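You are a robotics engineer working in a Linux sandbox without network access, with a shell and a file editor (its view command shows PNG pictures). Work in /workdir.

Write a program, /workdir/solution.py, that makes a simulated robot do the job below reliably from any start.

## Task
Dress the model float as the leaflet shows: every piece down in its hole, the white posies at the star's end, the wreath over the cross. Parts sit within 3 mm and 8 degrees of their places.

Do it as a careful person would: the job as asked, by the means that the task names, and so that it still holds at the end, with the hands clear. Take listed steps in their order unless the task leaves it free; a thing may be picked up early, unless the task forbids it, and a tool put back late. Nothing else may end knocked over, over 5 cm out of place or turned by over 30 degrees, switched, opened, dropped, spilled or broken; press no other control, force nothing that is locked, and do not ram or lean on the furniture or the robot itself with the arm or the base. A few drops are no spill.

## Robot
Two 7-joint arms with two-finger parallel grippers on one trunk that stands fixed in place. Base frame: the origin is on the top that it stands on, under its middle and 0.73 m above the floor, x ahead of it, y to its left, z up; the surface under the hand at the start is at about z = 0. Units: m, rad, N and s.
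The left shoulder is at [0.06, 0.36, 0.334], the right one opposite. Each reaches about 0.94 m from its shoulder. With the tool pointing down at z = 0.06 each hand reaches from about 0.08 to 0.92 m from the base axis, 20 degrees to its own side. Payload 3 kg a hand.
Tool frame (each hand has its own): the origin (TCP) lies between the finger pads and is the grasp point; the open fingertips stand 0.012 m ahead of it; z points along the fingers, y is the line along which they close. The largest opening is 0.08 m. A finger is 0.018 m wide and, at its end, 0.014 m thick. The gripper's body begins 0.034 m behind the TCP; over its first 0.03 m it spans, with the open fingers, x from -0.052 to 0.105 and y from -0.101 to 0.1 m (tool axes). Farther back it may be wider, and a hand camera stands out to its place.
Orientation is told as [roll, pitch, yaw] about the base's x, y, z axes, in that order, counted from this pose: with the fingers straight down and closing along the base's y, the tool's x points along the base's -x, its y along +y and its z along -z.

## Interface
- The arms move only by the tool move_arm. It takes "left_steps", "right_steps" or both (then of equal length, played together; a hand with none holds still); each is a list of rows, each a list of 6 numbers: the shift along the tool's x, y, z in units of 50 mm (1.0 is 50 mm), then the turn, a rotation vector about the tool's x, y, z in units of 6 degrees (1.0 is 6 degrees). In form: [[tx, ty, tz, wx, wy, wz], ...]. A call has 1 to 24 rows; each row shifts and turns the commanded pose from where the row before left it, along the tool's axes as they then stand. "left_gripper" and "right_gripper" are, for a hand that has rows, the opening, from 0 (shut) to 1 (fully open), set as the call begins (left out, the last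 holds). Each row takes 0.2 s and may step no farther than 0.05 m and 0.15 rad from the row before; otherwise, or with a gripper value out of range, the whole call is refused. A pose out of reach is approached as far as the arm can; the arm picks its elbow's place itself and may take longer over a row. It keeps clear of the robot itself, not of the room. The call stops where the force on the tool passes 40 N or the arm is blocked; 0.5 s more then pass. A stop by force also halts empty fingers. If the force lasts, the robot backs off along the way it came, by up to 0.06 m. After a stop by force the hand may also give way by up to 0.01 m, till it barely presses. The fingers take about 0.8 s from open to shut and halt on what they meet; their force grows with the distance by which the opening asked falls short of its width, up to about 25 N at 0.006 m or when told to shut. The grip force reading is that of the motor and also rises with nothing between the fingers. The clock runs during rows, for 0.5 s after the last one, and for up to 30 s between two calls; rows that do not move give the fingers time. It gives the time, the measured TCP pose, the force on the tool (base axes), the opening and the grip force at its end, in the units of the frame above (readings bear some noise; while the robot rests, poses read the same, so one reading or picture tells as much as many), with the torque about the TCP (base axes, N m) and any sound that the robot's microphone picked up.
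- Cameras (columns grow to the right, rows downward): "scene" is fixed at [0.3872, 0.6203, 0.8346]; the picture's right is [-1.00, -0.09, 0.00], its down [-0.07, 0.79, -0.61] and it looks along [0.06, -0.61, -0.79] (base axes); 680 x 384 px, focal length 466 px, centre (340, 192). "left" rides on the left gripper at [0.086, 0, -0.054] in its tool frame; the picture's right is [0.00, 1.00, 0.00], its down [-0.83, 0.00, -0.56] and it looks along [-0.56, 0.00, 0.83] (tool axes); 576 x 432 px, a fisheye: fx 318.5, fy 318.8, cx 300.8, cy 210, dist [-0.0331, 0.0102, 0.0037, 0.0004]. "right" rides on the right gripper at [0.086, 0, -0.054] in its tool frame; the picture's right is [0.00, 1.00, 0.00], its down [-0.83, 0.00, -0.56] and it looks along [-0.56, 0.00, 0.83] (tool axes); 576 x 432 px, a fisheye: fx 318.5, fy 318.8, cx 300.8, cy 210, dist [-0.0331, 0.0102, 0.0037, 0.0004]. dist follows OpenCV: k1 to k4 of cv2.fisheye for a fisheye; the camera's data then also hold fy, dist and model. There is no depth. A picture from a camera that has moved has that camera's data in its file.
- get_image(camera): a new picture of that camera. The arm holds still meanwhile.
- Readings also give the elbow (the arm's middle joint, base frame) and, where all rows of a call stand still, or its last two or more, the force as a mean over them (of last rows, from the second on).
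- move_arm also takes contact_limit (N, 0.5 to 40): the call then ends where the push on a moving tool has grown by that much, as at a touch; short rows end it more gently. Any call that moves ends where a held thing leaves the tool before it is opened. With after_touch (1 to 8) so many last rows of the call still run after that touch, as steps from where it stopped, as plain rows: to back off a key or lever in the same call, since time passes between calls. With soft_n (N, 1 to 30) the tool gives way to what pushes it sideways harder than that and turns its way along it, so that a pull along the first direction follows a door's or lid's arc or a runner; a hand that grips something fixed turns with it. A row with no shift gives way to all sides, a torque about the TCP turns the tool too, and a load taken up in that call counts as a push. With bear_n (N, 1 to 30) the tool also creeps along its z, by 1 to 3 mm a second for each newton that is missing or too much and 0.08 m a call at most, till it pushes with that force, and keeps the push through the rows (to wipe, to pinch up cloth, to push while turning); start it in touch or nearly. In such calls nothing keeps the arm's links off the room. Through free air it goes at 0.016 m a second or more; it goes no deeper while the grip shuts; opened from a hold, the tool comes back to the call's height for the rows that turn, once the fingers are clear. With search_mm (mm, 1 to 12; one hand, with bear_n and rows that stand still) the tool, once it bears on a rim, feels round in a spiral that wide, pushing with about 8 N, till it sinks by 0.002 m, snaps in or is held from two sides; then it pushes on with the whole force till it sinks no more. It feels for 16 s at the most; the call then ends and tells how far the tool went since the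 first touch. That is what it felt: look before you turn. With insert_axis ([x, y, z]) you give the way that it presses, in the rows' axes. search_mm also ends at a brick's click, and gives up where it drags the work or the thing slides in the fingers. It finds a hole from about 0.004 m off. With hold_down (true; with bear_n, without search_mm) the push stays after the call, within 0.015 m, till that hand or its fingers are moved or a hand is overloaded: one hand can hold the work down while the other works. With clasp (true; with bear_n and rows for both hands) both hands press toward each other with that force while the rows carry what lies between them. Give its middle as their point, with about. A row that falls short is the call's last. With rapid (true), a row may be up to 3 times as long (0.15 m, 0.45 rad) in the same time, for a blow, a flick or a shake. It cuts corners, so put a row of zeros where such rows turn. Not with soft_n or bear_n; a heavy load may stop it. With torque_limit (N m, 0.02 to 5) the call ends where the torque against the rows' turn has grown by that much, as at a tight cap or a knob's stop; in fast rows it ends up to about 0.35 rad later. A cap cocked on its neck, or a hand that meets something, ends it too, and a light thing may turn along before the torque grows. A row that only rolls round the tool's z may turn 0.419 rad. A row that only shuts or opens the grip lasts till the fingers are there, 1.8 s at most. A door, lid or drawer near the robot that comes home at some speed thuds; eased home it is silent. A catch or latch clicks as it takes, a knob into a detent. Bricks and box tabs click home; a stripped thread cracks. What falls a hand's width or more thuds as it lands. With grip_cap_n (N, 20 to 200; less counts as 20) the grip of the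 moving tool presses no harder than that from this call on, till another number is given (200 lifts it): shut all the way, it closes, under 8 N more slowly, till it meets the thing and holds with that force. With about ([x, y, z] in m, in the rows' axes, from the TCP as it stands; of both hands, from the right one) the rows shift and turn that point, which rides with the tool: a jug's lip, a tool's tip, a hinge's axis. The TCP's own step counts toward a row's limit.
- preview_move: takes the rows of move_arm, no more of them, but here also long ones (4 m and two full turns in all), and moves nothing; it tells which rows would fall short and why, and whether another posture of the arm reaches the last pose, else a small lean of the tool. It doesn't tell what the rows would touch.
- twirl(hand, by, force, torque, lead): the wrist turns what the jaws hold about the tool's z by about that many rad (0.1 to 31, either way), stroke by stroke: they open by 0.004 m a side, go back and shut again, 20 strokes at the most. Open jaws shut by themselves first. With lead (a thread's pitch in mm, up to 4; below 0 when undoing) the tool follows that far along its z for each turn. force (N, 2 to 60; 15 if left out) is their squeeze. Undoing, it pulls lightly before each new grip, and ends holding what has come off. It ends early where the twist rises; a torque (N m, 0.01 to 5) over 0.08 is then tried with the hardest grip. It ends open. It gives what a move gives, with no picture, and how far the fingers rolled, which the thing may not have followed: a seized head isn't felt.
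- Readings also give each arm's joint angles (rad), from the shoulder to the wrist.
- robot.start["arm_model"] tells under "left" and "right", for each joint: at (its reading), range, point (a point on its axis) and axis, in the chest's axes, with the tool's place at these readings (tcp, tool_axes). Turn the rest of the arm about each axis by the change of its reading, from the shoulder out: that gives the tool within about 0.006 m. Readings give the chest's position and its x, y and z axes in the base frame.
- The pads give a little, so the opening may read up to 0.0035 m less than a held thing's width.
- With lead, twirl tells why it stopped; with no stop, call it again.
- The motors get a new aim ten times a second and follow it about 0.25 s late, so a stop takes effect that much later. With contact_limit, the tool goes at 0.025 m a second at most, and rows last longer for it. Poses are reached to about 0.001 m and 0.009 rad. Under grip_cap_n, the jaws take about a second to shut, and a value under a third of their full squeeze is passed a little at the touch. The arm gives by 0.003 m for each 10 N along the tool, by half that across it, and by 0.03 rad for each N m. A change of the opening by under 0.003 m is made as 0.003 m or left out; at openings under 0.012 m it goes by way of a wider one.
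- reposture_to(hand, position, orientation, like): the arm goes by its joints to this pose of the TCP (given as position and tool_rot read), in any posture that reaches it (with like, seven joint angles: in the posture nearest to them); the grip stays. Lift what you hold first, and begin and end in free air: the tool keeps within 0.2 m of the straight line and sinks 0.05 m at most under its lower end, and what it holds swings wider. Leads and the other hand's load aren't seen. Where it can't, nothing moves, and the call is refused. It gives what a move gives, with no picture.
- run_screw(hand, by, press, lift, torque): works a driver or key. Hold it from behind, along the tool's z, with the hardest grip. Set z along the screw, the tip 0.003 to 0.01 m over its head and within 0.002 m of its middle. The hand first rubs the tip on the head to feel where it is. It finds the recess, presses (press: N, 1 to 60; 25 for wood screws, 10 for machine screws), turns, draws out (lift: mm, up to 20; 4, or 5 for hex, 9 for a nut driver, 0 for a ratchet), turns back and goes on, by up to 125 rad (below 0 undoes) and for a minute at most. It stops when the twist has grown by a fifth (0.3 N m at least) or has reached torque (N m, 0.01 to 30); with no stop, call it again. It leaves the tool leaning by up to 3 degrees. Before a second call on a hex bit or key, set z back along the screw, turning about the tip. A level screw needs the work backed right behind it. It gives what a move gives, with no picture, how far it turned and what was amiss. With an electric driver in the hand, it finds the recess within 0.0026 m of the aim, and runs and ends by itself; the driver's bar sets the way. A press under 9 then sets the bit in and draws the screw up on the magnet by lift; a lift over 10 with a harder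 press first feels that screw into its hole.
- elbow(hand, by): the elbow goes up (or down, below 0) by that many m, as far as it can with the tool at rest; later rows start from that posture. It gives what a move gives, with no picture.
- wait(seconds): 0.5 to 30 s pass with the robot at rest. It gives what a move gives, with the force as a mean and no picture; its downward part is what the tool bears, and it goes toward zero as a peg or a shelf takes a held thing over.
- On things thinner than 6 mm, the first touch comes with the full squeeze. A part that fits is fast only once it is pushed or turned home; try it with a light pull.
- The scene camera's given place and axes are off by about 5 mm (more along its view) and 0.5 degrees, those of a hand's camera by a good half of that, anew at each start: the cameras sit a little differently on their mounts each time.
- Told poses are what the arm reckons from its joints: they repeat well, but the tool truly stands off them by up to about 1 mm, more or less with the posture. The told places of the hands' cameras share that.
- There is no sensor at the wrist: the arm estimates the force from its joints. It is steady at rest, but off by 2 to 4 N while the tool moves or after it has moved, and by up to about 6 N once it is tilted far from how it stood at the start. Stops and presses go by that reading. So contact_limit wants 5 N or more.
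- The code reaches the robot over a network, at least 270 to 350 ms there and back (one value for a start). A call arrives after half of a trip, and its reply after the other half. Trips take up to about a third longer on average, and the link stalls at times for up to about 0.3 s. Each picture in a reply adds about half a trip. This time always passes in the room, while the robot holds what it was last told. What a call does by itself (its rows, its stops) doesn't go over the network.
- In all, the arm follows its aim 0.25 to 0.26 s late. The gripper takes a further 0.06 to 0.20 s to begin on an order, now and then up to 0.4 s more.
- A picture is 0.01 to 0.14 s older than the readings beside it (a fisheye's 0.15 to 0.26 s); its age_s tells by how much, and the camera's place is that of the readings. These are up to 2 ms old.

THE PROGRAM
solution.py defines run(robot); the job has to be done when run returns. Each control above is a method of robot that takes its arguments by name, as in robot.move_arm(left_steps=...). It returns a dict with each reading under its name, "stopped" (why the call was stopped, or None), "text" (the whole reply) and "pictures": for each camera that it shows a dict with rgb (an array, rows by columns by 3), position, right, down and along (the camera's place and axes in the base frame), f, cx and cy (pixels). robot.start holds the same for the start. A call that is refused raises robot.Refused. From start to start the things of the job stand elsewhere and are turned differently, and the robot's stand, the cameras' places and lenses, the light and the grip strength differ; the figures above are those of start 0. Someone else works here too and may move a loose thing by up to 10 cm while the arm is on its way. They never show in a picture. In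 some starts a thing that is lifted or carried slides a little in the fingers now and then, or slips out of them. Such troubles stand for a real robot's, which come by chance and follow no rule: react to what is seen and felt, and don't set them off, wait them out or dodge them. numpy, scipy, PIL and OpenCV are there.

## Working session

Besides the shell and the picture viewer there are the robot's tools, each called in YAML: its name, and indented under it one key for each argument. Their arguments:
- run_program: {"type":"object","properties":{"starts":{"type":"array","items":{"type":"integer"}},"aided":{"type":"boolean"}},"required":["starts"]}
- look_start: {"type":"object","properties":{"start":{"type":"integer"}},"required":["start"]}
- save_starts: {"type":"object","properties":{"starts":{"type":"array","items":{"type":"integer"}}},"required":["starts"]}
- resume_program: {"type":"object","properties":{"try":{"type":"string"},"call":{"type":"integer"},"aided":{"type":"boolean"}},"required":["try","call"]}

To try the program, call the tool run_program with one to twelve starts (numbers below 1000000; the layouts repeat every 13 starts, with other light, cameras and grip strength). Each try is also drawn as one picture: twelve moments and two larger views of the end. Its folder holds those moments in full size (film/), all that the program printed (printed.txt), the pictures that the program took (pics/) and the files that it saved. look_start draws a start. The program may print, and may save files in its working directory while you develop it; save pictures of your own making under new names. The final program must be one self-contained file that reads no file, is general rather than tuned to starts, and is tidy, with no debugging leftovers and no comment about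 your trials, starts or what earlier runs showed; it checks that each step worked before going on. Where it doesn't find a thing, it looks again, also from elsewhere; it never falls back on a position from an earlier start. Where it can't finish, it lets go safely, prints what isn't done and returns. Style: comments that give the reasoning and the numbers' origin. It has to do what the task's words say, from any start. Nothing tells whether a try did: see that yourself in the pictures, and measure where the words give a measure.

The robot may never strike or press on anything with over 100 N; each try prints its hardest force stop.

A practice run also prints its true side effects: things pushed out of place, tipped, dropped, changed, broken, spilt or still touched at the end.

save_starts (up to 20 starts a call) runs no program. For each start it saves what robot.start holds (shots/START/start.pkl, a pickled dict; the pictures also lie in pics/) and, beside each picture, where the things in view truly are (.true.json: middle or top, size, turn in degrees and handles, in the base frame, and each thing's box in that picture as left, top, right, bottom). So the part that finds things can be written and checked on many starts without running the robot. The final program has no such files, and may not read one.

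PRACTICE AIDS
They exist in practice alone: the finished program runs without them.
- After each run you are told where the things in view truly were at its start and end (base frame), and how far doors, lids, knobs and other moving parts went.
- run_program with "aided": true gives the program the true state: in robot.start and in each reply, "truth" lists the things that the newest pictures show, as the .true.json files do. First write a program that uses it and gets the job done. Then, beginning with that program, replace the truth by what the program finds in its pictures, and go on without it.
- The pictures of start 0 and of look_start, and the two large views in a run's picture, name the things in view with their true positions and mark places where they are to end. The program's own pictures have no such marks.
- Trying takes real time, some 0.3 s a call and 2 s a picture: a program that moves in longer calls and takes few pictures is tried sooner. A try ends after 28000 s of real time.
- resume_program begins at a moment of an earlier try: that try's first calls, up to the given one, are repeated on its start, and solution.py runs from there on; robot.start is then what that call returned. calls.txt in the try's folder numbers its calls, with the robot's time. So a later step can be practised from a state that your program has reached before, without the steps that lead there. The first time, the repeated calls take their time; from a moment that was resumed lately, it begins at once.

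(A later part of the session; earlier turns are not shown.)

```bash
cd /workdir && ls && wc -l src/*.py && cat build.sh
```

```text
bak
build.sh
dev
lib.py
log.txt
pics
runs
shots
show_truth.py
solution.py
src
start0
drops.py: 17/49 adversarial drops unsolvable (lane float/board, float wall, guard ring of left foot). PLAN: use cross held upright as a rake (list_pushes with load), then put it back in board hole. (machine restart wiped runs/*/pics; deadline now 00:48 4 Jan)
    95 src/10_geometry.py
   224 src/20_models.py
   238 src/30_seeing.py
   133 src/45_clearance.py
   205 src/47_finding.py
   278 src/48_scene.py
   239 src/50_arms.py
   533 src/60_plans.py
   557 src/70_job.py
  2502 total
#!/bin/bash
cd /workdir; cat src/[0-9]*.py > lib.py
if [ "$1" = final ]; then cp lib.py solution.py; elif [ -n "$1" ]; then cat lib.py dev/hook.py > solution.py; [ -f "$1" ] && cat "$1" >> solution.py; fi; true
```

```bash
cd /workdir && cat src/60_plans.py
```

```text
# ---------------------------------------------------------------- paths

def forearm_is_clear(arm, q, heights, margin=0.01):
    """For n postures: whether the forearm keeps off the things on the table."""
    return heights.room(arm.balls(q)[:, :7], LINK + margin).min(1) > LINK + margin - 0.01


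def keeps_off_stand(arm, q):
    hand = carry(arm.forward(q)[0], ROUGH_HAND[ROUGH_HAND[:, 2] < -0.1])
    return (KEEP_OUT_MAP.room(arm.balls(q)[:, :7], LINK - 0.015).min(1) > 0.04) & (KEEP_OUT_MAP.room(hand, 0).min(1) > 0)


def gap_to_post(arm, q):
    """For n postures: how far the arm stays from the trunk's post; there its links count as 15 mm thinner than their balls."""
    return np.linalg.norm(arm.balls(q)[..., :2], axis=2).min(1) - LINK + 0.015


def arm_is_clear(arm, q, heights):
    return forearm_is_clear(arm, q, heights) & keeps_off_stand(arm, q)


def bulk(load):
    """Points on the hand and on what it holds, in the tool frame."""
    return ROUGH_HAND if load is None else np.vstack([ROUGH_HAND, carry(load.T, load.model.cloud[::5])])


def gap_between(arm, q, other_q):
    """For n postures of both arms: the least distance between them and what they hold, roughly."""
    tools, others = arm.forward(q)[0], arm.other.forward(other_q)[0]
    mine, theirs = arm.balls(q), arm.other.balls(other_q)
    gaps = [np.linalg.norm(mine[:, :, None] - theirs[:, None], axis=-1).min((1, 2)) - 2 * LINK]
    for own, balls, hand, load in ((tools, mine, others, arm.load), (others, theirs, tools, arm.other.load)):
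        gaps.append(OPEN_HAND.distance(carry(inv(hand), balls)).min(1) - LINK)
        if np.linalg.norm((own - hand)[:, :3, 3], axis=1).min() < 0.4:
            gaps.append(OPEN_HAND.distance(carry(inv(hand) @ own, bulk(load)[::2])).min(1))
    return np.min(gaps, axis=0)


def find_path(arm, posture, heights):
    """The corners of the way across to a posture, at the lowest safe height; it is reached straight up and left straight down."""
    ends, points, other = np.array([arm.joints, posture]), bulk(arm.load), arm.other.joints[None]
    tools = np.array([arm.tool, arm.forward(ends)[0][1]])
    levels = tools[:, 2, 3].min() + np.array([0, 0.03, 0.06, 0.1, 0.14, 0.18, 0.23, 0.28, 0.34, 0.42])

    def lifted(T, q):
        return arm.solve(shifted(T, np.outer(np.maximum(levels - T[..., 2, 3], 0), UP)), q)

    (ups, spare_up), (downs, spare_down) = lifted(tools[0], ends[0]), lifted(tools[1], ends[1])
    middles, spare_middle = lifted(arm.forward((ups + downs) / 2)[0], (ups + downs) / 2)
    fair = np.flatnonzero((spare_up > 0) & (spare_down > 0))
    # If the even way is barred, one that swings out through the arm's home may be free, or one whose sag is lifted.
    ways = [[ups[k], downs[k]] for k in fair]
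    ways += [[ups[k], np.r_[home(arm)[:6], (ups[k, 6] + downs[k, 6]) / 2], downs[k]] for k in fair]
    ways += [[ups[k], middles[k], downs[k]] for k in fair if spare_middle[k] > 0]
    best, best_gap = None, -np.inf
    for corners in ways:
        q = evenly(corners)
        swept = carry(arm.forward(q)[0], points)
        # The arm lags by a quarter second, which cuts 2 cm off the corners.
        if heights.room(swept, 0.025).min() > 0.015 and forearm_is_clear(arm, evenly([*corners, posture]), heights).all():
            # The robot guards against meeting itself, but may then refuse; so of the ways, the one with most room is taken.
            gap = gap_between(arm, evenly([ends[0], *corners, posture]), other).min()
            gap -= 0.1 * (KEEP_OUT_MAP.room(swept, 0).min() < 0 or not keeps_off_stand(arm, q).all())
            gap -= 0.05 * (not forearm_is_clear(arm, q, heights, 0.035).all())  # the elbow may drift by that much
            if gap > best_gap + 0.005:
                best, best_gap = corners, gap
            # A load isn't taken on a long, high way round for the sake of the last centimetres.
            if gap > min(0.027 if arm.load else 0.05, gap_between(arm, ends, other).min() - 0.005):
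                break
    if best is None:
        raise Hitch(f"the {arm.side} arm has no free way")
    return best


def ways_out(arm, heights):
    """Poses near by, the best first, that lift a boxed-in hand away from the robot itself. It turns where a joint nears its end."""
    shifts, now = RANDOM.uniform((-0.06, -0.06, 0), (0.06, 0.06, 0.08), (300, 3)), arm.joints
    ends = np.clip(arm.solve(shifted(arm.tool, shifts), now)[0],
                   np.minimum(arm.range[:, 0] + 0.15, now), np.maximum(arm.range[:, 1] - 0.15, now))
    merit = shifts[:, 2] - 0.3 * np.linalg.norm(shifts[:, :2], axis=1)
    for q in ((now + ends) / 2, ends):
        gap = np.minimum(gap_between(arm, q, arm.other.joints[None]), gap_to_post(arm, q))
        room = heights.room(carry(arm.forward(q)[0], bulk(arm.load)), 5 * MM).min(1)
        merit += np.minimum(gap, 0.05) + 5 * np.minimum(room, 0.01) + 0.1 * forearm_is_clear(arm, q, heights)
    return arm.forward(ends[np.argsort(-merit)[:40:5]])[0]


def home(arm):
    """The posture in which an arm waits: drawn in, high on its own side and out of the other's way."""
    return np.array([arm.turn_toward(arm.points[0] + (0.9, 0.42 * arm.sign, 0)), -0.6, 0, 2.5, 0, 1.25, arm.REST[6]])


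def near_foot(arm, tools):
    return np.linalg.norm(tools[..., :2, 3] - arm.points[0, :2], axis=-1) < 0.3


def waiting_postures(arm, tools):
    """The postures at home while the other hand is at these poses.

    Near this arm's foot, its wide shoulder is turned out of the way, and the third joint undoes the first one's
    turn. The upper arm keeps some lean: upright, the two joints would line up and the robot couldn't tell them apart.
    """
    turn = np.clip(arm.turn_toward(tools[:, :3, 3]) - home(arm)[0], -2.6, 2.6)
    tucked = np.outer(turn, (1, 0, -1, 0, 0, 0, 0)) + np.outer(np.cos(turn), (0, 0, 0, 0.3, 0, 0, 0)) + (0, 0.3, 0, -0.6, 0, 0, 0)
    return home(arm) + tucked * near_foot(arm, tools)[:, None]


def reachable(arm, tools, heights):
    """How far the joints stay from their ends, at the poses and 8 cm above them (below 0: the arm can't be there), and the postures."""
    spares, postures = np.full(len(tools), -np.inf), np.zeros((len(tools), 7))
    waiting, open_ = waiting_postures(arm.other, tools), np.arange(len(tools))
    for swivel in (0, -0.7, 0.7, 2.2):
        q, spare = arm.solve(tools[open_], q if swivel > 1 else None, swivel)
        above, spare_above = arm.solve(raised(tools[open_], 0.08), q)
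        spare = np.where(np.abs(q[:, 2]) < 1.3, np.minimum(spare, spare_above), -1)  # beyond, the shoulder has flipped over
        # The robot's guard wants a few centimetres round the other arm and the trunk's post: 6 cm counts as 0.4 rad, which is plenty.
        post = gap_to_post(arm, q)
        room = 0.04 + 6 * np.minimum(gap_between(arm, q, waiting[open_]), post)
        room = np.where(forearm_is_clear(arm, q, heights, 0.035), room, np.minimum(room, 0.18))
        room = np.where(arm_is_clear(arm, q, heights) & forearm_is_clear(arm, above, heights), room, -1)
        room[(tools[open_, 0, 3] < -0.02) & (tools[open_, 1, 3] * arm.sign < 0)] = -1  # wound round the post, it couldn't get back
        worth = np.minimum(spare, room) - 0.035 * min(abs(swivel), 1.5)
        better = worth > spares[open_]
        spares[open_[better]], postures[open_[better]] = worth[better], q[better]
        # Laying the elbow over may win room; far over it is laid only to take the forearm past the post.
        cramped = (spare > 0) & (room < np.minimum(spare, 0.3)) & ((swivel != 0.7) | (post < 0.045))
        open_, q = open_[cramped], q[cramped]
        if not len(open_):
            break
    return spares, postures


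def heading_of(tool):
    """The way that the hand's camera faces."""
    return np.arctan2(-tool[0, 1], tool[1, 1])


def viewpoint(arm, target, heading, lean, distance, heights, scenery=None):
    """A tool pose from which the camera looks at the target, as near to the wish as the arm and the things allow."""
    turn, tilt = np.mgrid[-np.pi:np.pi:24j, -0.6:0.6:5j].reshape(2, -1)
    turn -= turn[np.abs(turn).argmin()]
    looking_down = np.array([[0, 1, 0], [1, 0, 0], [0, 0, -1]])
    axes = rot(np.outer(heading + turn, UP)) @ rot(np.outer(lean + tilt, (0, -1, 0))) @ looking_down
    reach = np.full(len(turn), float(distance))
    for _ in range(4):
        tools = pose(target - axes[:, :, 2] * reach[:, None], axes) @ inv(CAMERA)
        short = 0.017 - heights.room(carry(tools, bulk(arm.load)), 0.025).min(1)
        reach += np.clip(short + MM, 0, 0.2) / -axes[:, 2, 2]
    spare, q = reachable(arm, tools, heights)
    merit = -np.abs(turn) - 5 * tilt ** 2 - 8 * reach + 2 * np.minimum(spare, 0.4)
    if scenery:
        sight = target - axes[:, None, :, 2] * np.arange(0.05, 0.25, 0.01)[:, None]
        merit -= 3 * (np.minimum(scenery.room(sight, 0), KEEP_OUT_MAP.room(sight, 0)).min(1) < 0)
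    good = (spare > 0.12) & (short < 0) & (KEEP_OUT_MAP.room(carry(tools, bulk(arm.load)), 0.02).min(1) > 0)
    if not good.any():
        raise Hitch(f"the {arm.side} camera can't be brought over that spot")
    return tools[np.argmax(np.where(good, merit, -np.inf))]


def clear_above(tool, load, heights, least):
    """The pose raised by so much at least, and till the hand and its load are over all that is near."""
    return raised(tool, max(least, 0.017 - heights.room(carry(tool, bulk(load)), 0.025).min()))


# ---------------------------------------------------------------- grips

FINGER_GAP = 3.5 * MM  # on each side of a piece; its place is known to a millimetre or so


class Site:
    """A place for the pads: the TCP's height on the piece's axis, the width there, and the way the fingers close.

    `across` is "x" or "y" of the piece, "round" for any way round the axis, or "z" for end to end.
    The mound has 16 "facets"; held by the ridges between them, it would roll in the pads.
    """

    def __init__(self, role, height, width, across):
        self.role, self.height, self.width, self.across = role, height * MM, width * MM, across
        self.opening = min(self.width + 2 * FINGER_GAP, OPEN)


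# A piece can be pushed home by its "head". From its "foot" the other hand can take its head.
# Held by any other site, it can at least be laid down where there is more room.
SITES = {
    "mound": [Site("head", 14, 54, "facets"), Site("head", 21.5, 53, "facets"), Site("foot", -14, 17.6, "x"), Site("foot", -14, 17.6, "y")],
    "knocker": [Site("head", 23, 12, "y"), Site("foot", -2, 42, "x"), Site("other", 8.5, 41, "z")],
    "candlestick": [Site("head", 31, 18, "round"), Site("foot", 1.5, 23.5, "round"), Site("foot", -4, 23.5, "round"),
                    Site("other", 14, 52, "z")],
    "white posy": [Site("head", 45, 29, "round"), Site("foot", 17, 22.5, "round"), Site("other", 24, 72, "z")],
    "lantern": [Site("head", 50, 28, "round"), Site("foot", 23, 24, "round"), Site("foot", 1.5, 23.5, "round")],
    "taper": [Site("head", 34, 12, "round"), Site("foot", 0, 12, "round")],
    # The lip of the cross's finial, at 111 mm, must lie on the pads' faces: on their edge it hooks.
    "cross": [Site("head", 109.5, 13, "x"), Site("head", 100, 12, "y"), Site("foot", 15, 12, "x")],
    "wreath": [Site("head", 14, 40, "round")],
}
SITES["pink posy"] = SITES["white posy"]
PITCHES = {"head": [0] + [s * p for p in range(10, 51, 10) for s in (-1, 1)],
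           "foot": [s * p for p in range(60, 181, 15) for s in (-1, 1)], "other": [0]}
RUN_IN = 0.025  # the last stretch to a piece goes along the fingers
SHALLOWEST = 9 * MM  # the fingertips have to pass a round piece's axis by 3 mm, or they squeeze it out


def grips_at(kind, site, turn_step, pitches):
    """Tool poses in the piece's frame. At pitch 0 the fingers point along the axis, from the head to the pin."""
    if site.across == "z":
        frames = [rot(UP * a) @ rot((s * np.pi / 2, 0, 0)) for a in np.arange(0, 360, turn_step) * DEG for s in (-1, 1)]
        pitches = [0]
    else:
        turns = {"round": np.arange(0, 360, turn_step), "facets": np.arange(11.25, 360, 22.5), "y": (0, 180), "x": (90, 270)}[site.across]
        frames = [rot(UP * a * DEG) @ FINGERS_DOWN for a in turns]
    pitched = pose((0, 0, site.height), np.array(frames)[None] @ rot(np.outer(pitches, (0, DEG, 0)))[:, None])
    # The piece must not touch the palm, nor the fingers while they stand open.
    hand = Model(gripper_solids(site.opening), spacing=None)
    fits = hand.distance(carry(inv(pitched[:, 0]), MODELS[kind].cloud)).min(1) > 1.5 * MM
    return pitched[fits].reshape(-1, 4, 4)


def ahead(T, by):
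    """The pose moved along the fingers."""
    return T @ pose(np.multiply.outer(by, UP))


def plan_handover(giver, load, scene):
    """Poses for both hands at which the other one can take the load by its head."""
    taker, heights = giver.other, scene.safe_heights()
    site = SITES[load.kind][0]
    grips = load.T @ grips_at(load.kind, site, 15, [0, -12, 12])
    hand = Model(gripper_solids(load.opening), spacing=None)
    points = np.vstack([fingers(site.opening, 4), BODY[::4]])
    gaps = np.min([hand.distance(carry(ahead(grips, -back), points)).min(1) for back in (0, 0.03, 0.06)], axis=0)
    grips = grips[gaps >= min(gaps.max(), 6 * MM) - 0.1 * MM]
    if gaps.max() < 3 * MM:
        return []
    # Draw places between the arms, with the piece's head leaning to the taker.
    n = 1200
    lean = rot(UP * (taker.sign * np.pi / 2 + RANDOM.uniform(-1.6, 1.6, (n, 1)))) @ rot(np.outer(RANDOM.uniform(0, 1.7, n), (0, 1, 0)))
    pieces = pose(RANDOM.uniform((0.34, -0.16, 0.15), (0.6, 0.16, 0.36), (n, 3)), lean @ rot(UP * RANDOM.uniform(-np.pi, np.pi, (n, 1))))
    gives = pieces @ inv(load.T)
    gives = gives[(gives[:, 2, 2] < 0.1) & (gives[:, 1, 2] * taker.sign > 0.2)]
    gives = np.repeat(gives, 4, axis=0)
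    takes = gives @ grips[RANDOM.integers(len(grips), size=len(gives))]
    low = np.minimum(heights.room(carry(gives, bulk(load)), 0.025).min(1), heights.room(carry(takes, ROUGH_HAND), 0.025).min(1))
    gives, takes = gives[low > 0.03], takes[low > 0.03]
    if not len(gives):
        return []
    (q_give, spare_give), (q_take, spare_take) = giver.solve(gives), taker.solve(takes)
    spare = np.min([spare_give, spare_take, giver.solve(ahead(gives, -0.08), q_give)[1],
                    taker.solve(ahead(takes, -0.1), q_take)[1]], axis=0)
    links = np.linalg.norm(giver.balls(q_give)[:, :, None] - taker.balls(q_take)[:, None], axis=-1).min((1, 2))
    good = (spare > 0.15) & (links > 2 * LINK + 0.05) & arm_is_clear(giver, q_give, heights) & arm_is_clear(taker, q_take, heights)
    strain = ((q_give - giver.REST) ** 2 + (q_take - taker.REST) ** 2) @ (giver.PULL + 0.03)
    # Should it drop, a piece may bounce and roll about as far as it fell: so it should be low, and that far from the table's edge.
    fall, to_edge = takes[:, 2, 3], scene.table.inside_by(takes[:, :3, 3])
    merit = np.minimum(spare, 0.5) - 0.2 * strain - 2 * fall - 4 * np.maximum(fall - to_edge, 0)
< truncated lines 256-277 >
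... those that the site allows the nearest."""
    closing = tool_axes[..., :, 1]
    axis = piece_axes[:, "xyz".find(site.across)]  # "round" and "facets" give the last, z
    along = (closing @ axis)[..., None]
    return unit(along * axis if site.across in "xyz" else closing - along * axis)


def askew_grips(piece, site, heights):
    """Tool poses and openings that fit into corners where the hand can't line up with the piece.

    The fingers close up to 42 degrees off square, and the piece turns square as they shut. Each row of
    numbers is the hand's lean and heading, the grip's shift along the piece, and how much less deep it is.
    """
    cloud = carry(piece.T, piece.model.cloud)

    def grips(rows):
        tools = ahead(pose(carry(piece.T, np.outer(site.height + rows[:, 3], UP)), leaning(rows)), -rows[:, 4])
        x, y, z = np.abs(carry(inv(tools), cloud) + (0, 0, 0.1)).T
        passed = (x < 11.5 * MM) & (z < 0.114)
        openings = 2 * ((y * passed).max(0) + FINGER_GAP)
        skew = angle(squareness(site, piece.T[:3, :3], tools[:, :3, :3]), tools[:, :3, 1])
        return tools, openings, skew, (skew < 42 * DEG) & (openings < OPEN) & ~((z < 0.068) & (x < 56 * MM)).any(0)

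    def merit_of(rows):
        tools, openings, skew, fits = grips(rows)
        merit = -3 * skew - np.hypot(rows[:, 0], rows[:, 1]) - 60 * np.abs(rows[:, 3]) - 80 * rows[:, 4]
        body, tips = carry(tools[fits], BODY[::3]), carry(tools[fits], fingers(openings[fits], 4))
        body = np.concatenate([body, body[:, ::2] - RUN_IN * tools[fits, None, :3, 2]], 1)
        for margin, weight in ((3 * MM, 3), (4.5 * MM, 1)):
            short = np.hstack([margin + MM - heights.room(body, margin), 1.8 * MM - heights.room(tips, margin)])
            merit[fits] -= weight * np.sqrt(np.clip(short / (5 * MM), 0, 1).sum(1))
        return np.where(fits, merit, -np.inf)

    slide, shallow = 0 if site.across == "z" else 5 * MM, 12 * MM if site.across in "xy" else SHALLOWEST
    tools, openings, _, fits = grips(best_of(merit_of, (-0.8, -0.8, -4, -slide, 0), (0.8, 0.8, 4, slide, shallow))[0])
    return tools[fits], openings[fits]


def square_grips(piece, site, heights):
    """Tool poses and openings for all the grips that line up with the piece."""
    roll = 0 if TURNS[piece.kind] else np.arctan2(piece.T[2, 1], piece.T[2, 0])  # so that one of them closes level
    tools = piece.T @ flat_pose(0, 0, 0, roll) @ grips_at(piece.kind, site, 7.5, PITCHES[site.role])
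    tools = tools[tools[:, 2, 2] < -0.5]
    # A low piece is taken a little above its axis, so that the fingertips stay off what it lies on.
    # Those that lean along it reach deeper with their lower corners.
    short = 1.6 * MM - heights.room(carry(tools, fingers(site.opening, 3)), 0).min(1, initial=1)
    tools = ahead(tools, np.maximum(short, 0) / tools[:, 2, 2])[short < SHALLOWEST + 3 * MM * np.abs(tools[:, 2, 0])]
    return tools, np.full(len(tools), site.opening)


class Load(Thing):
    """A piece in the fingers, posed in the tool frame: as it was gripped, and as it was last seen."""

    def __init__(self, piece, tool, site, opening):
        super().__init__(piece.kind, piece.model, inv(tool) @ piece.T)
        # The pads turn it square and centre it.
        self.untouched, middle = self.T, spot(self.T, UP * site.height)
        square = swing(squareness(site, self.T[:3, :3], np.eye(3)), np.eye(3)[1])
        self.T = self.gripped = pose(middle * (1, 0, 1), square) @ shifted(self.T, -middle)
        self.opening, self.doubts = opening, 0  # the latter counts the pictures in a row that didn't show it well
        # The turns (degrees) at which it is yet to be tried in its hole. The mound's peg is hidden, and goes in within 4 degrees.
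        self.tries = [0, 5, -5, 11, -11, 22, -22] if site.across == "facets" else [0, 0, 0]


class Pick:
    """A way to take a piece: with which arm, at which site, tool pose and opening, and how good a way it is."""

    def __init__(self, piece, arm, site, tool, opening, margin, merit):
        self.piece, self.arm, self.site, self.tool = piece, arm, site, tool
        self.opening, self.margin, self.merit = opening, margin, merit

    @property
    def start(self):
        return ahead(self.tool, -RUN_IN)

    @property
    def way(self):
        return np.array([self.start, self.tool])

    @property
    def load(self):
        return Load(self.piece, self.tool, self.site, self.opening)


def list_picks(piece, others, arms, grips=square_grips):
    """All ways to take the piece that keep clear of the others."""
    without, within = spot_map(others, piece.centre), Heights([piece], piece.centre, 0.1, MM)
    wide, picks = table_map(others), []
    for rank, site in enumerate(SITES[piece.kind]):
        tools, openings = grips(piece, site, without)
        before = ahead(tools, -RUN_IN)
        margin = np.minimum(clearance(without, tools, openings), clearance(without, before, openings))
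        good = (margin >= 2 * MM) & (tools[:, 2, 2] < -np.cos(51 * DEG))
        good &= within.room(carry(before, fingers(openings, 3)), MM).min(1, initial=1) > 0
        # An upright hand is the easiest to place with, and its camera should look down rather than along.
        skew = angle(squareness(site, piece.T[:3, :3], tools[:, :3, :3]), tools[:, :3, 1])
        shallow = np.maximum(spot(inv(tools) @ piece.T, UP * site.height)[:, 2] - 3 * MM, 0)
        merit = (300 * np.minimum(margin, 4.5 * MM) + 50 * margin - 2.5 * angle(tools[:, :3, 2], -UP) + 0.5 * tools[:, 2, 0]
                 - 6 * skew - 150 * shallow - 0.3 * rank - {"head": 0, "foot": 2, "other": 4}[site.role])
        best = np.argsort(np.where(good, -merit, np.inf))[:min(good.sum(), 200)]
        for arm in arms if len(best) else []:
            spare, q = reachable(arm, tools[best], wide)
            ease = 2 * np.minimum(spare, 0.4) - 0.1 * np.abs(q[:, 6] - arm.joints[6]) + arm.sign * piece.centre[1]
            picks += [Pick(piece, arm, site, tools[k], openings[k], margin[k], merit[k] + ease[i])
                      for i, k in enumerate(best) if spare[i] > 0.12]
    return picks


# ---------------------------------------------------------------- making room

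def in_the_way(move, pieces):
    """Those of the pieces that the hand would meet on a pick or a push."""
    hand = carry(move.way, np.vstack([BODY, fingers(move.opening)])).reshape(-1, 3)
    return [piece for piece in pieces if np.linalg.norm((piece.centre - move.piece.centre)[:2]) < 0.2
            and Heights([piece], piece.centre, 0.09, 2 * MM).room(hand, 4 * MM).min() < MM]


def roominess(heights, table, points, level):
    """How much space these places leave for the hand, and to the table's edge.

    6 cm is enough for the fingers, 13 cm for the palm, and 19 cm for the wrist at the leaflet and at the post.
    """
    wrist = np.minimum(heights.apart(points, 0.2), 0.19) + np.minimum(np.linalg.norm(points[..., :2], axis=-1), 0.19)
    heights = heights.at_least(KEEP_OUT_MAP.map)
    return (2 * np.minimum(heights.apart(points, level + 0.008), 0.06) + np.minimum(heights.apart(points, level + 0.045), 0.13)
            + wrist + 3 * np.minimum(table.inside_by(points), 0.07) + 0.3 * np.minimum(table.inside_by(points), 0.2))


def resting_places(arm, heights, table):
    """Places on the table within the arm's reach, and how good they are for a piece that is to be taken up again."""
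    spots = np.mgrid[0.05:0.9:0.02, -0.7:0.7:0.02, 0:1].reshape(3, -1).T
    own, other = (np.linalg.norm((spots - one.points[0])[:, :2], axis=1) for one in (arm, arm.other))
    # A hand works with ease from 0.36 to 0.67 m out. Nearer its foot it is cramped, and the other one is boxed in there.
    merit = roominess(heights, table, spots, 0) - 0.5 * np.maximum(own - 0.67, 0) - 2 * np.maximum(0.36 - np.minimum(own, other), 0)
    return spots[own < 0.86], merit[own < 0.86]


def plan_rest(arm, load, things, table):
    """A tool pose that lays the load on an open part of the table, as flat as the hand can lean for."""
    rows = RANDOM.uniform((-0.8, -0.8, -np.pi), (0.8, 0.8, np.pi), (3000, 3))
    tools, lean = pose((0, 0, 0), leaning(rows)), np.hypot(rows[:, 0], rows[:, 1])
    lowest = np.minimum(carry(tools @ load.T, load.model.corners)[..., 2].min(1) - 0.5 * MM,
                        carry(tools, np.vstack([fingers(load.opening, 9), BODY[::9]]))[..., 2].min(1) - 3 * MM)
    centres = spot(tools @ load.T, load.model.centre)
    tools = shifted(tools, -np.c_[centres[:, :2], lowest])
    # The flattest come first; in a narrow place only a steeper one may leave room for the hand.
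    tools = tools[np.argsort(centres[:, 2] - lowest + 0.004 * lean + (lean > 50 * DEG))[np.r_[:100, 100:900:10]]]
    wide = table_map(things)
    spots, merit = resting_places(arm, wide, table)
    merit -= 0.05 * np.linalg.norm(spots - arm.tool[:3, 3], axis=1)
    for _ in range(24):
        place = spots[merit.argmax()]
        there = shifted(tools, place)
        near = spot_map(things, place)
        spare = reachable(arm, there, wide)[0] * (near.room(carry(there @ load.T, load.model.cloud), 0.01).min(1) > 0)
        good = np.flatnonzero((spare > 0.2) & (clearance(near, there, load.opening) >= 2 * MM))
        if len(good):
            return there[good[0]]
        merit[np.linalg.norm(spots - place, axis=1) < 0.05] = -np.inf
    raise Hitch(f"there is no room to lay the {load.kind} down")


class Push:
    """A way to shove a piece with a fingertip: the hand comes down at the tool pose and moves by the stroke."""

    def __init__(self, piece, arm, tool, opening, stroke, merit):
        self.piece, self.arm, self.tool, self.opening, self.stroke, self.merit = piece, arm, tool, opening, stroke, merit

    @property
    def start(self):
        return self.tool

    @property
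    def way(self):
        return shifted(self.tool, np.outer(np.linspace(0, 1, 5), self.stroke))


def open_lanes(piece, others, near, table):
    """For each level direction that is open to the piece, its shifts of 1 to 9 cm and the room that each wins; the best first."""
    axis, cloud = piece.T[:3, 2], carry(piece.T, piece.model.cloud)
    turns = np.arange(48) * 7.5 * DEG + np.arctan2(axis[1], axis[0])
    strokes = np.stack([np.cos(turns), np.sin(turns), 0 * turns], 1)[:, None] * np.arange(1, 10)[:, None] * 0.01
    # Shrunk by 3 mm, a wall doesn't bar the way of a piece that slides along it.
    sunk = min(near.room(cloud, -3 * MM).min(), 0) - 3 * MM
    free = np.cumprod(near.room(cloud + strokes[:, :, None], -3 * MM).min(2) > sunk, axis=1) > 0
    points = carry(piece.T, np.outer([site.height for site in SITES[piece.kind][:2]], UP))
    wide, level = table_map(others), cloud[:, 2].min()
    won = (roominess(wide, table, points + strokes[:, :, None], level) - roominess(wide, table, points, level)).mean(2)
    if not TURNS[piece.kind] and abs(axis[2]) < 0.5:  # pushed from the side, a round piece rolls on and on
        won = np.where((np.abs(np.sin(turns - turns[0])) < 0.3)[:, None], won, np.minimum(0.3 * won, won - 0.04))
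    won -= 0.1 * np.linalg.norm(strokes, axis=2)
    return sorted(((strokes[k, free[k]], won[k, free[k]]) for k in np.flatnonzero(free[:, 0])), key=lambda lane: -lane[1].max())


def roomy_strokes(lanes, frees):
    """Shifts that win 2.5 cm of room or more, each with its worth. One that `frees` the piece for a pick is worth 5 cm more."""
    for strokes, won in lanes[:10]:
        if won.max() > 0.025:
            stroke = strokes[won.argmax()]
            share = next((share for share in (1, 0.75, 0.5) if frees(share * stroke)), 0)
            yield (share or 1) * stroke, won.max() + 0.05 * bool(share)


def freeing_strokes(lanes, frees):
    """The shortest shifts that free the piece, however little room they win; then their starts, as the hand may not get farther."""
    starts = []
    for strokes, won in lanes[:24]:
        length = next((length for length in (2, 4, 6, 9) if length <= len(strokes) and frees(strokes[length - 1])), 0)
        if length:
            length = min(length + 1, len(strokes))  # a centimetre more, as it won't go quite straight
            starts += [(strokes[k], won[k]) for k in (3, 1) if k < length - 1]
            yield strokes[length - 1], won[length - 1] + 0.05
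    yield from starts


def list_pushes(piece, others, arms, table, strokes):
    """Ways to shove the piece by one of the strokes.

    The hand comes down as far as it can. Each row of numbers is its lean and heading, its
    opening, and where one fingertip stands: along the stroke and across it, from the piece's middle.
    """
    without, within = spot_map(others, piece.centre), Heights([piece], piece.centre, 0.24, MM)
    wide, pushes = table_map(others), []

    def frees(stroke):
        moved = Thing(piece.kind, piece.model, shifted(piece.T, stroke))
        return any(pick.margin >= 3 * MM for pick in list_picks(moved, others, [arms[0], arms[0].other]))

    for stroke, won in strokes(open_lanes(piece, others, without, table), frees):
        way, side = unit(stroke), np.cross(UP, unit(stroke))
        passed, soon = without.along(stroke).at_least(within.map), within.along(way * 9 * MM)

        def hands(rows, every):
            openings = np.where(rows[:, 3] > 0.012, rows[:, 3], 0)
            tools = pose(piece.centre + rows[:, 4:] @ [way, side], leaning(rows))
            tools = shifted(tools, -tools[:, :3, 1] * (openings[:, None] / 2 + 7 * MM) - tools[:, :3, 2] * 12 * MM)
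            tips = carry(tools, fingers(openings, every))
            lift = np.outer(-np.minimum(passed.room(carry(tools, BODY[::every]), 3 * MM).min(1) - 3 * MM,
                                        passed.room(tips, 3 * MM).min(1) - 1.5 * MM), UP)
            tips += lift[:, None]
            bite = -soon.room(tips, 0)
            touch = bite > 0
            off_line = np.abs((((tips - piece.centre) @ side) * touch).sum(1)) / np.maximum(touch.sum(1), 1)
            merit = np.minimum(bite.max(1), 10 * MM) - 0.5 * off_line - 0.003 * np.hypot(rows[:, 0], rows[:, 1])
            return shifted(tools, lift), openings, merit - 0.2 * np.maximum(np.abs(rows[:, 5]) - 0.01, 0)

        rows = best_of(lambda rows: hands(rows, 3)[2], (-0.7, -0.7, -4, -0.02, -piece.model.radius - 0.02, -0.02),
                       (0.7, 0.7, 4, 0.06, piece.model.radius, 0.02))[0]
        tools, openings, merit = hands(rows, 1)
        good = np.flatnonzero(merit > 2 * MM)
        merit -= np.maximum(spot(tools, 12 * MM * UP)[:, 2] - piece.centre[2], 0) / 3  # pushed above its middle, a piece rolls
        for arm in arms if len(good) else []:
            spare = np.minimum(reachable(arm, tools[good], wide)[0], reachable(arm, shifted(tools[good], stroke), wide)[0])
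            pushes += [Push(piece, arm, tools[k], openings[k], stroke, 300 * merit[k] + 20 * won) for k in good[spare > 0.12]]
        if len(pushes) > 40:
            break
    return pushes
```

```bash
cd /workdir && sed -n 250,282p src/60_plans.py
```

```text
    links = np.linalg.norm(giver.balls(q_give)[:, :, None] - taker.balls(q_take)[:, None], axis=-1).min((1, 2))
    good = (spare > 0.15) & (links > 2 * LINK + 0.05) & arm_is_clear(giver, q_give, heights) & arm_is_clear(taker, q_take, heights)
    strain = ((q_give - giver.REST) ** 2 + (q_take - taker.REST) ** 2) @ (giver.PULL + 0.03)
    # Should it drop, a piece may bounce and roll about as far as it fell: so it should be low, and that far from the table's edge.
    fall, to_edge = takes[:, 2, 3], scene.table.inside_by(takes[:, :3, 3])
    merit = np.minimum(spare, 0.5) - 0.2 * strain - 2 * fall - 4 * np.maximum(fall - to_edge, 0)
    return [(gives[k], takes[k]) for k in np.argsort(-merit) if good[k]][:6]


def plan_place(arm, load, goal, near, wide):
    """The best tool pose that puts the load at the goal or turned alike, or None. `near` is a fine map of that spot.

    A piece drops its last millimetres by itself if the fingertips touch down first. One that is
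    already in the fingers gets more leeway, lest a millimetre of error undo the plan it was taken by.
    """
    count, taken = TURNS[load.kind] or 36, load is arm.load
    tools = goal @ pose((0, 0, 0), rot(np.outer(np.arange(count) * 2 * np.pi / count, UP))) @ inv(load.T)
    if tools[0, 2, 2] > -np.cos((62 if taken else 56) * DEG):
        return None
    margin = clearance(near, raised(tools, (4.5 if taken else 2) * MM), load.opening)
    spare, q = reachable(arm, tools, wide)
    merit = 200 * np.minimum(margin, 6 * MM) + 2 * np.minimum(spare, 0.5) - 0.2 * np.abs(q[:, 6] - arm.joints[6])
    good = (margin >= (1 if taken else 2) * MM) & (spare > (0.08 if taken else 0.14))
    return tools[np.argmax(np.where(good, merit, -np.inf))] if good.any() else None


def squareness(site, piece_axes, tool_axes):
    """The direction in the piece that the fingers should close along, of those that the site allows the nearest."""
    closing = tool_axes[..., :, 1]
    axis = piece_axes[:, "xyz".find(site.across)]  # "round" and "facets" give the last, z
    along = (closing @ axis)[..., None]
    return unit(along * axis if site.across in "xyz" else closing - along * axis)
```

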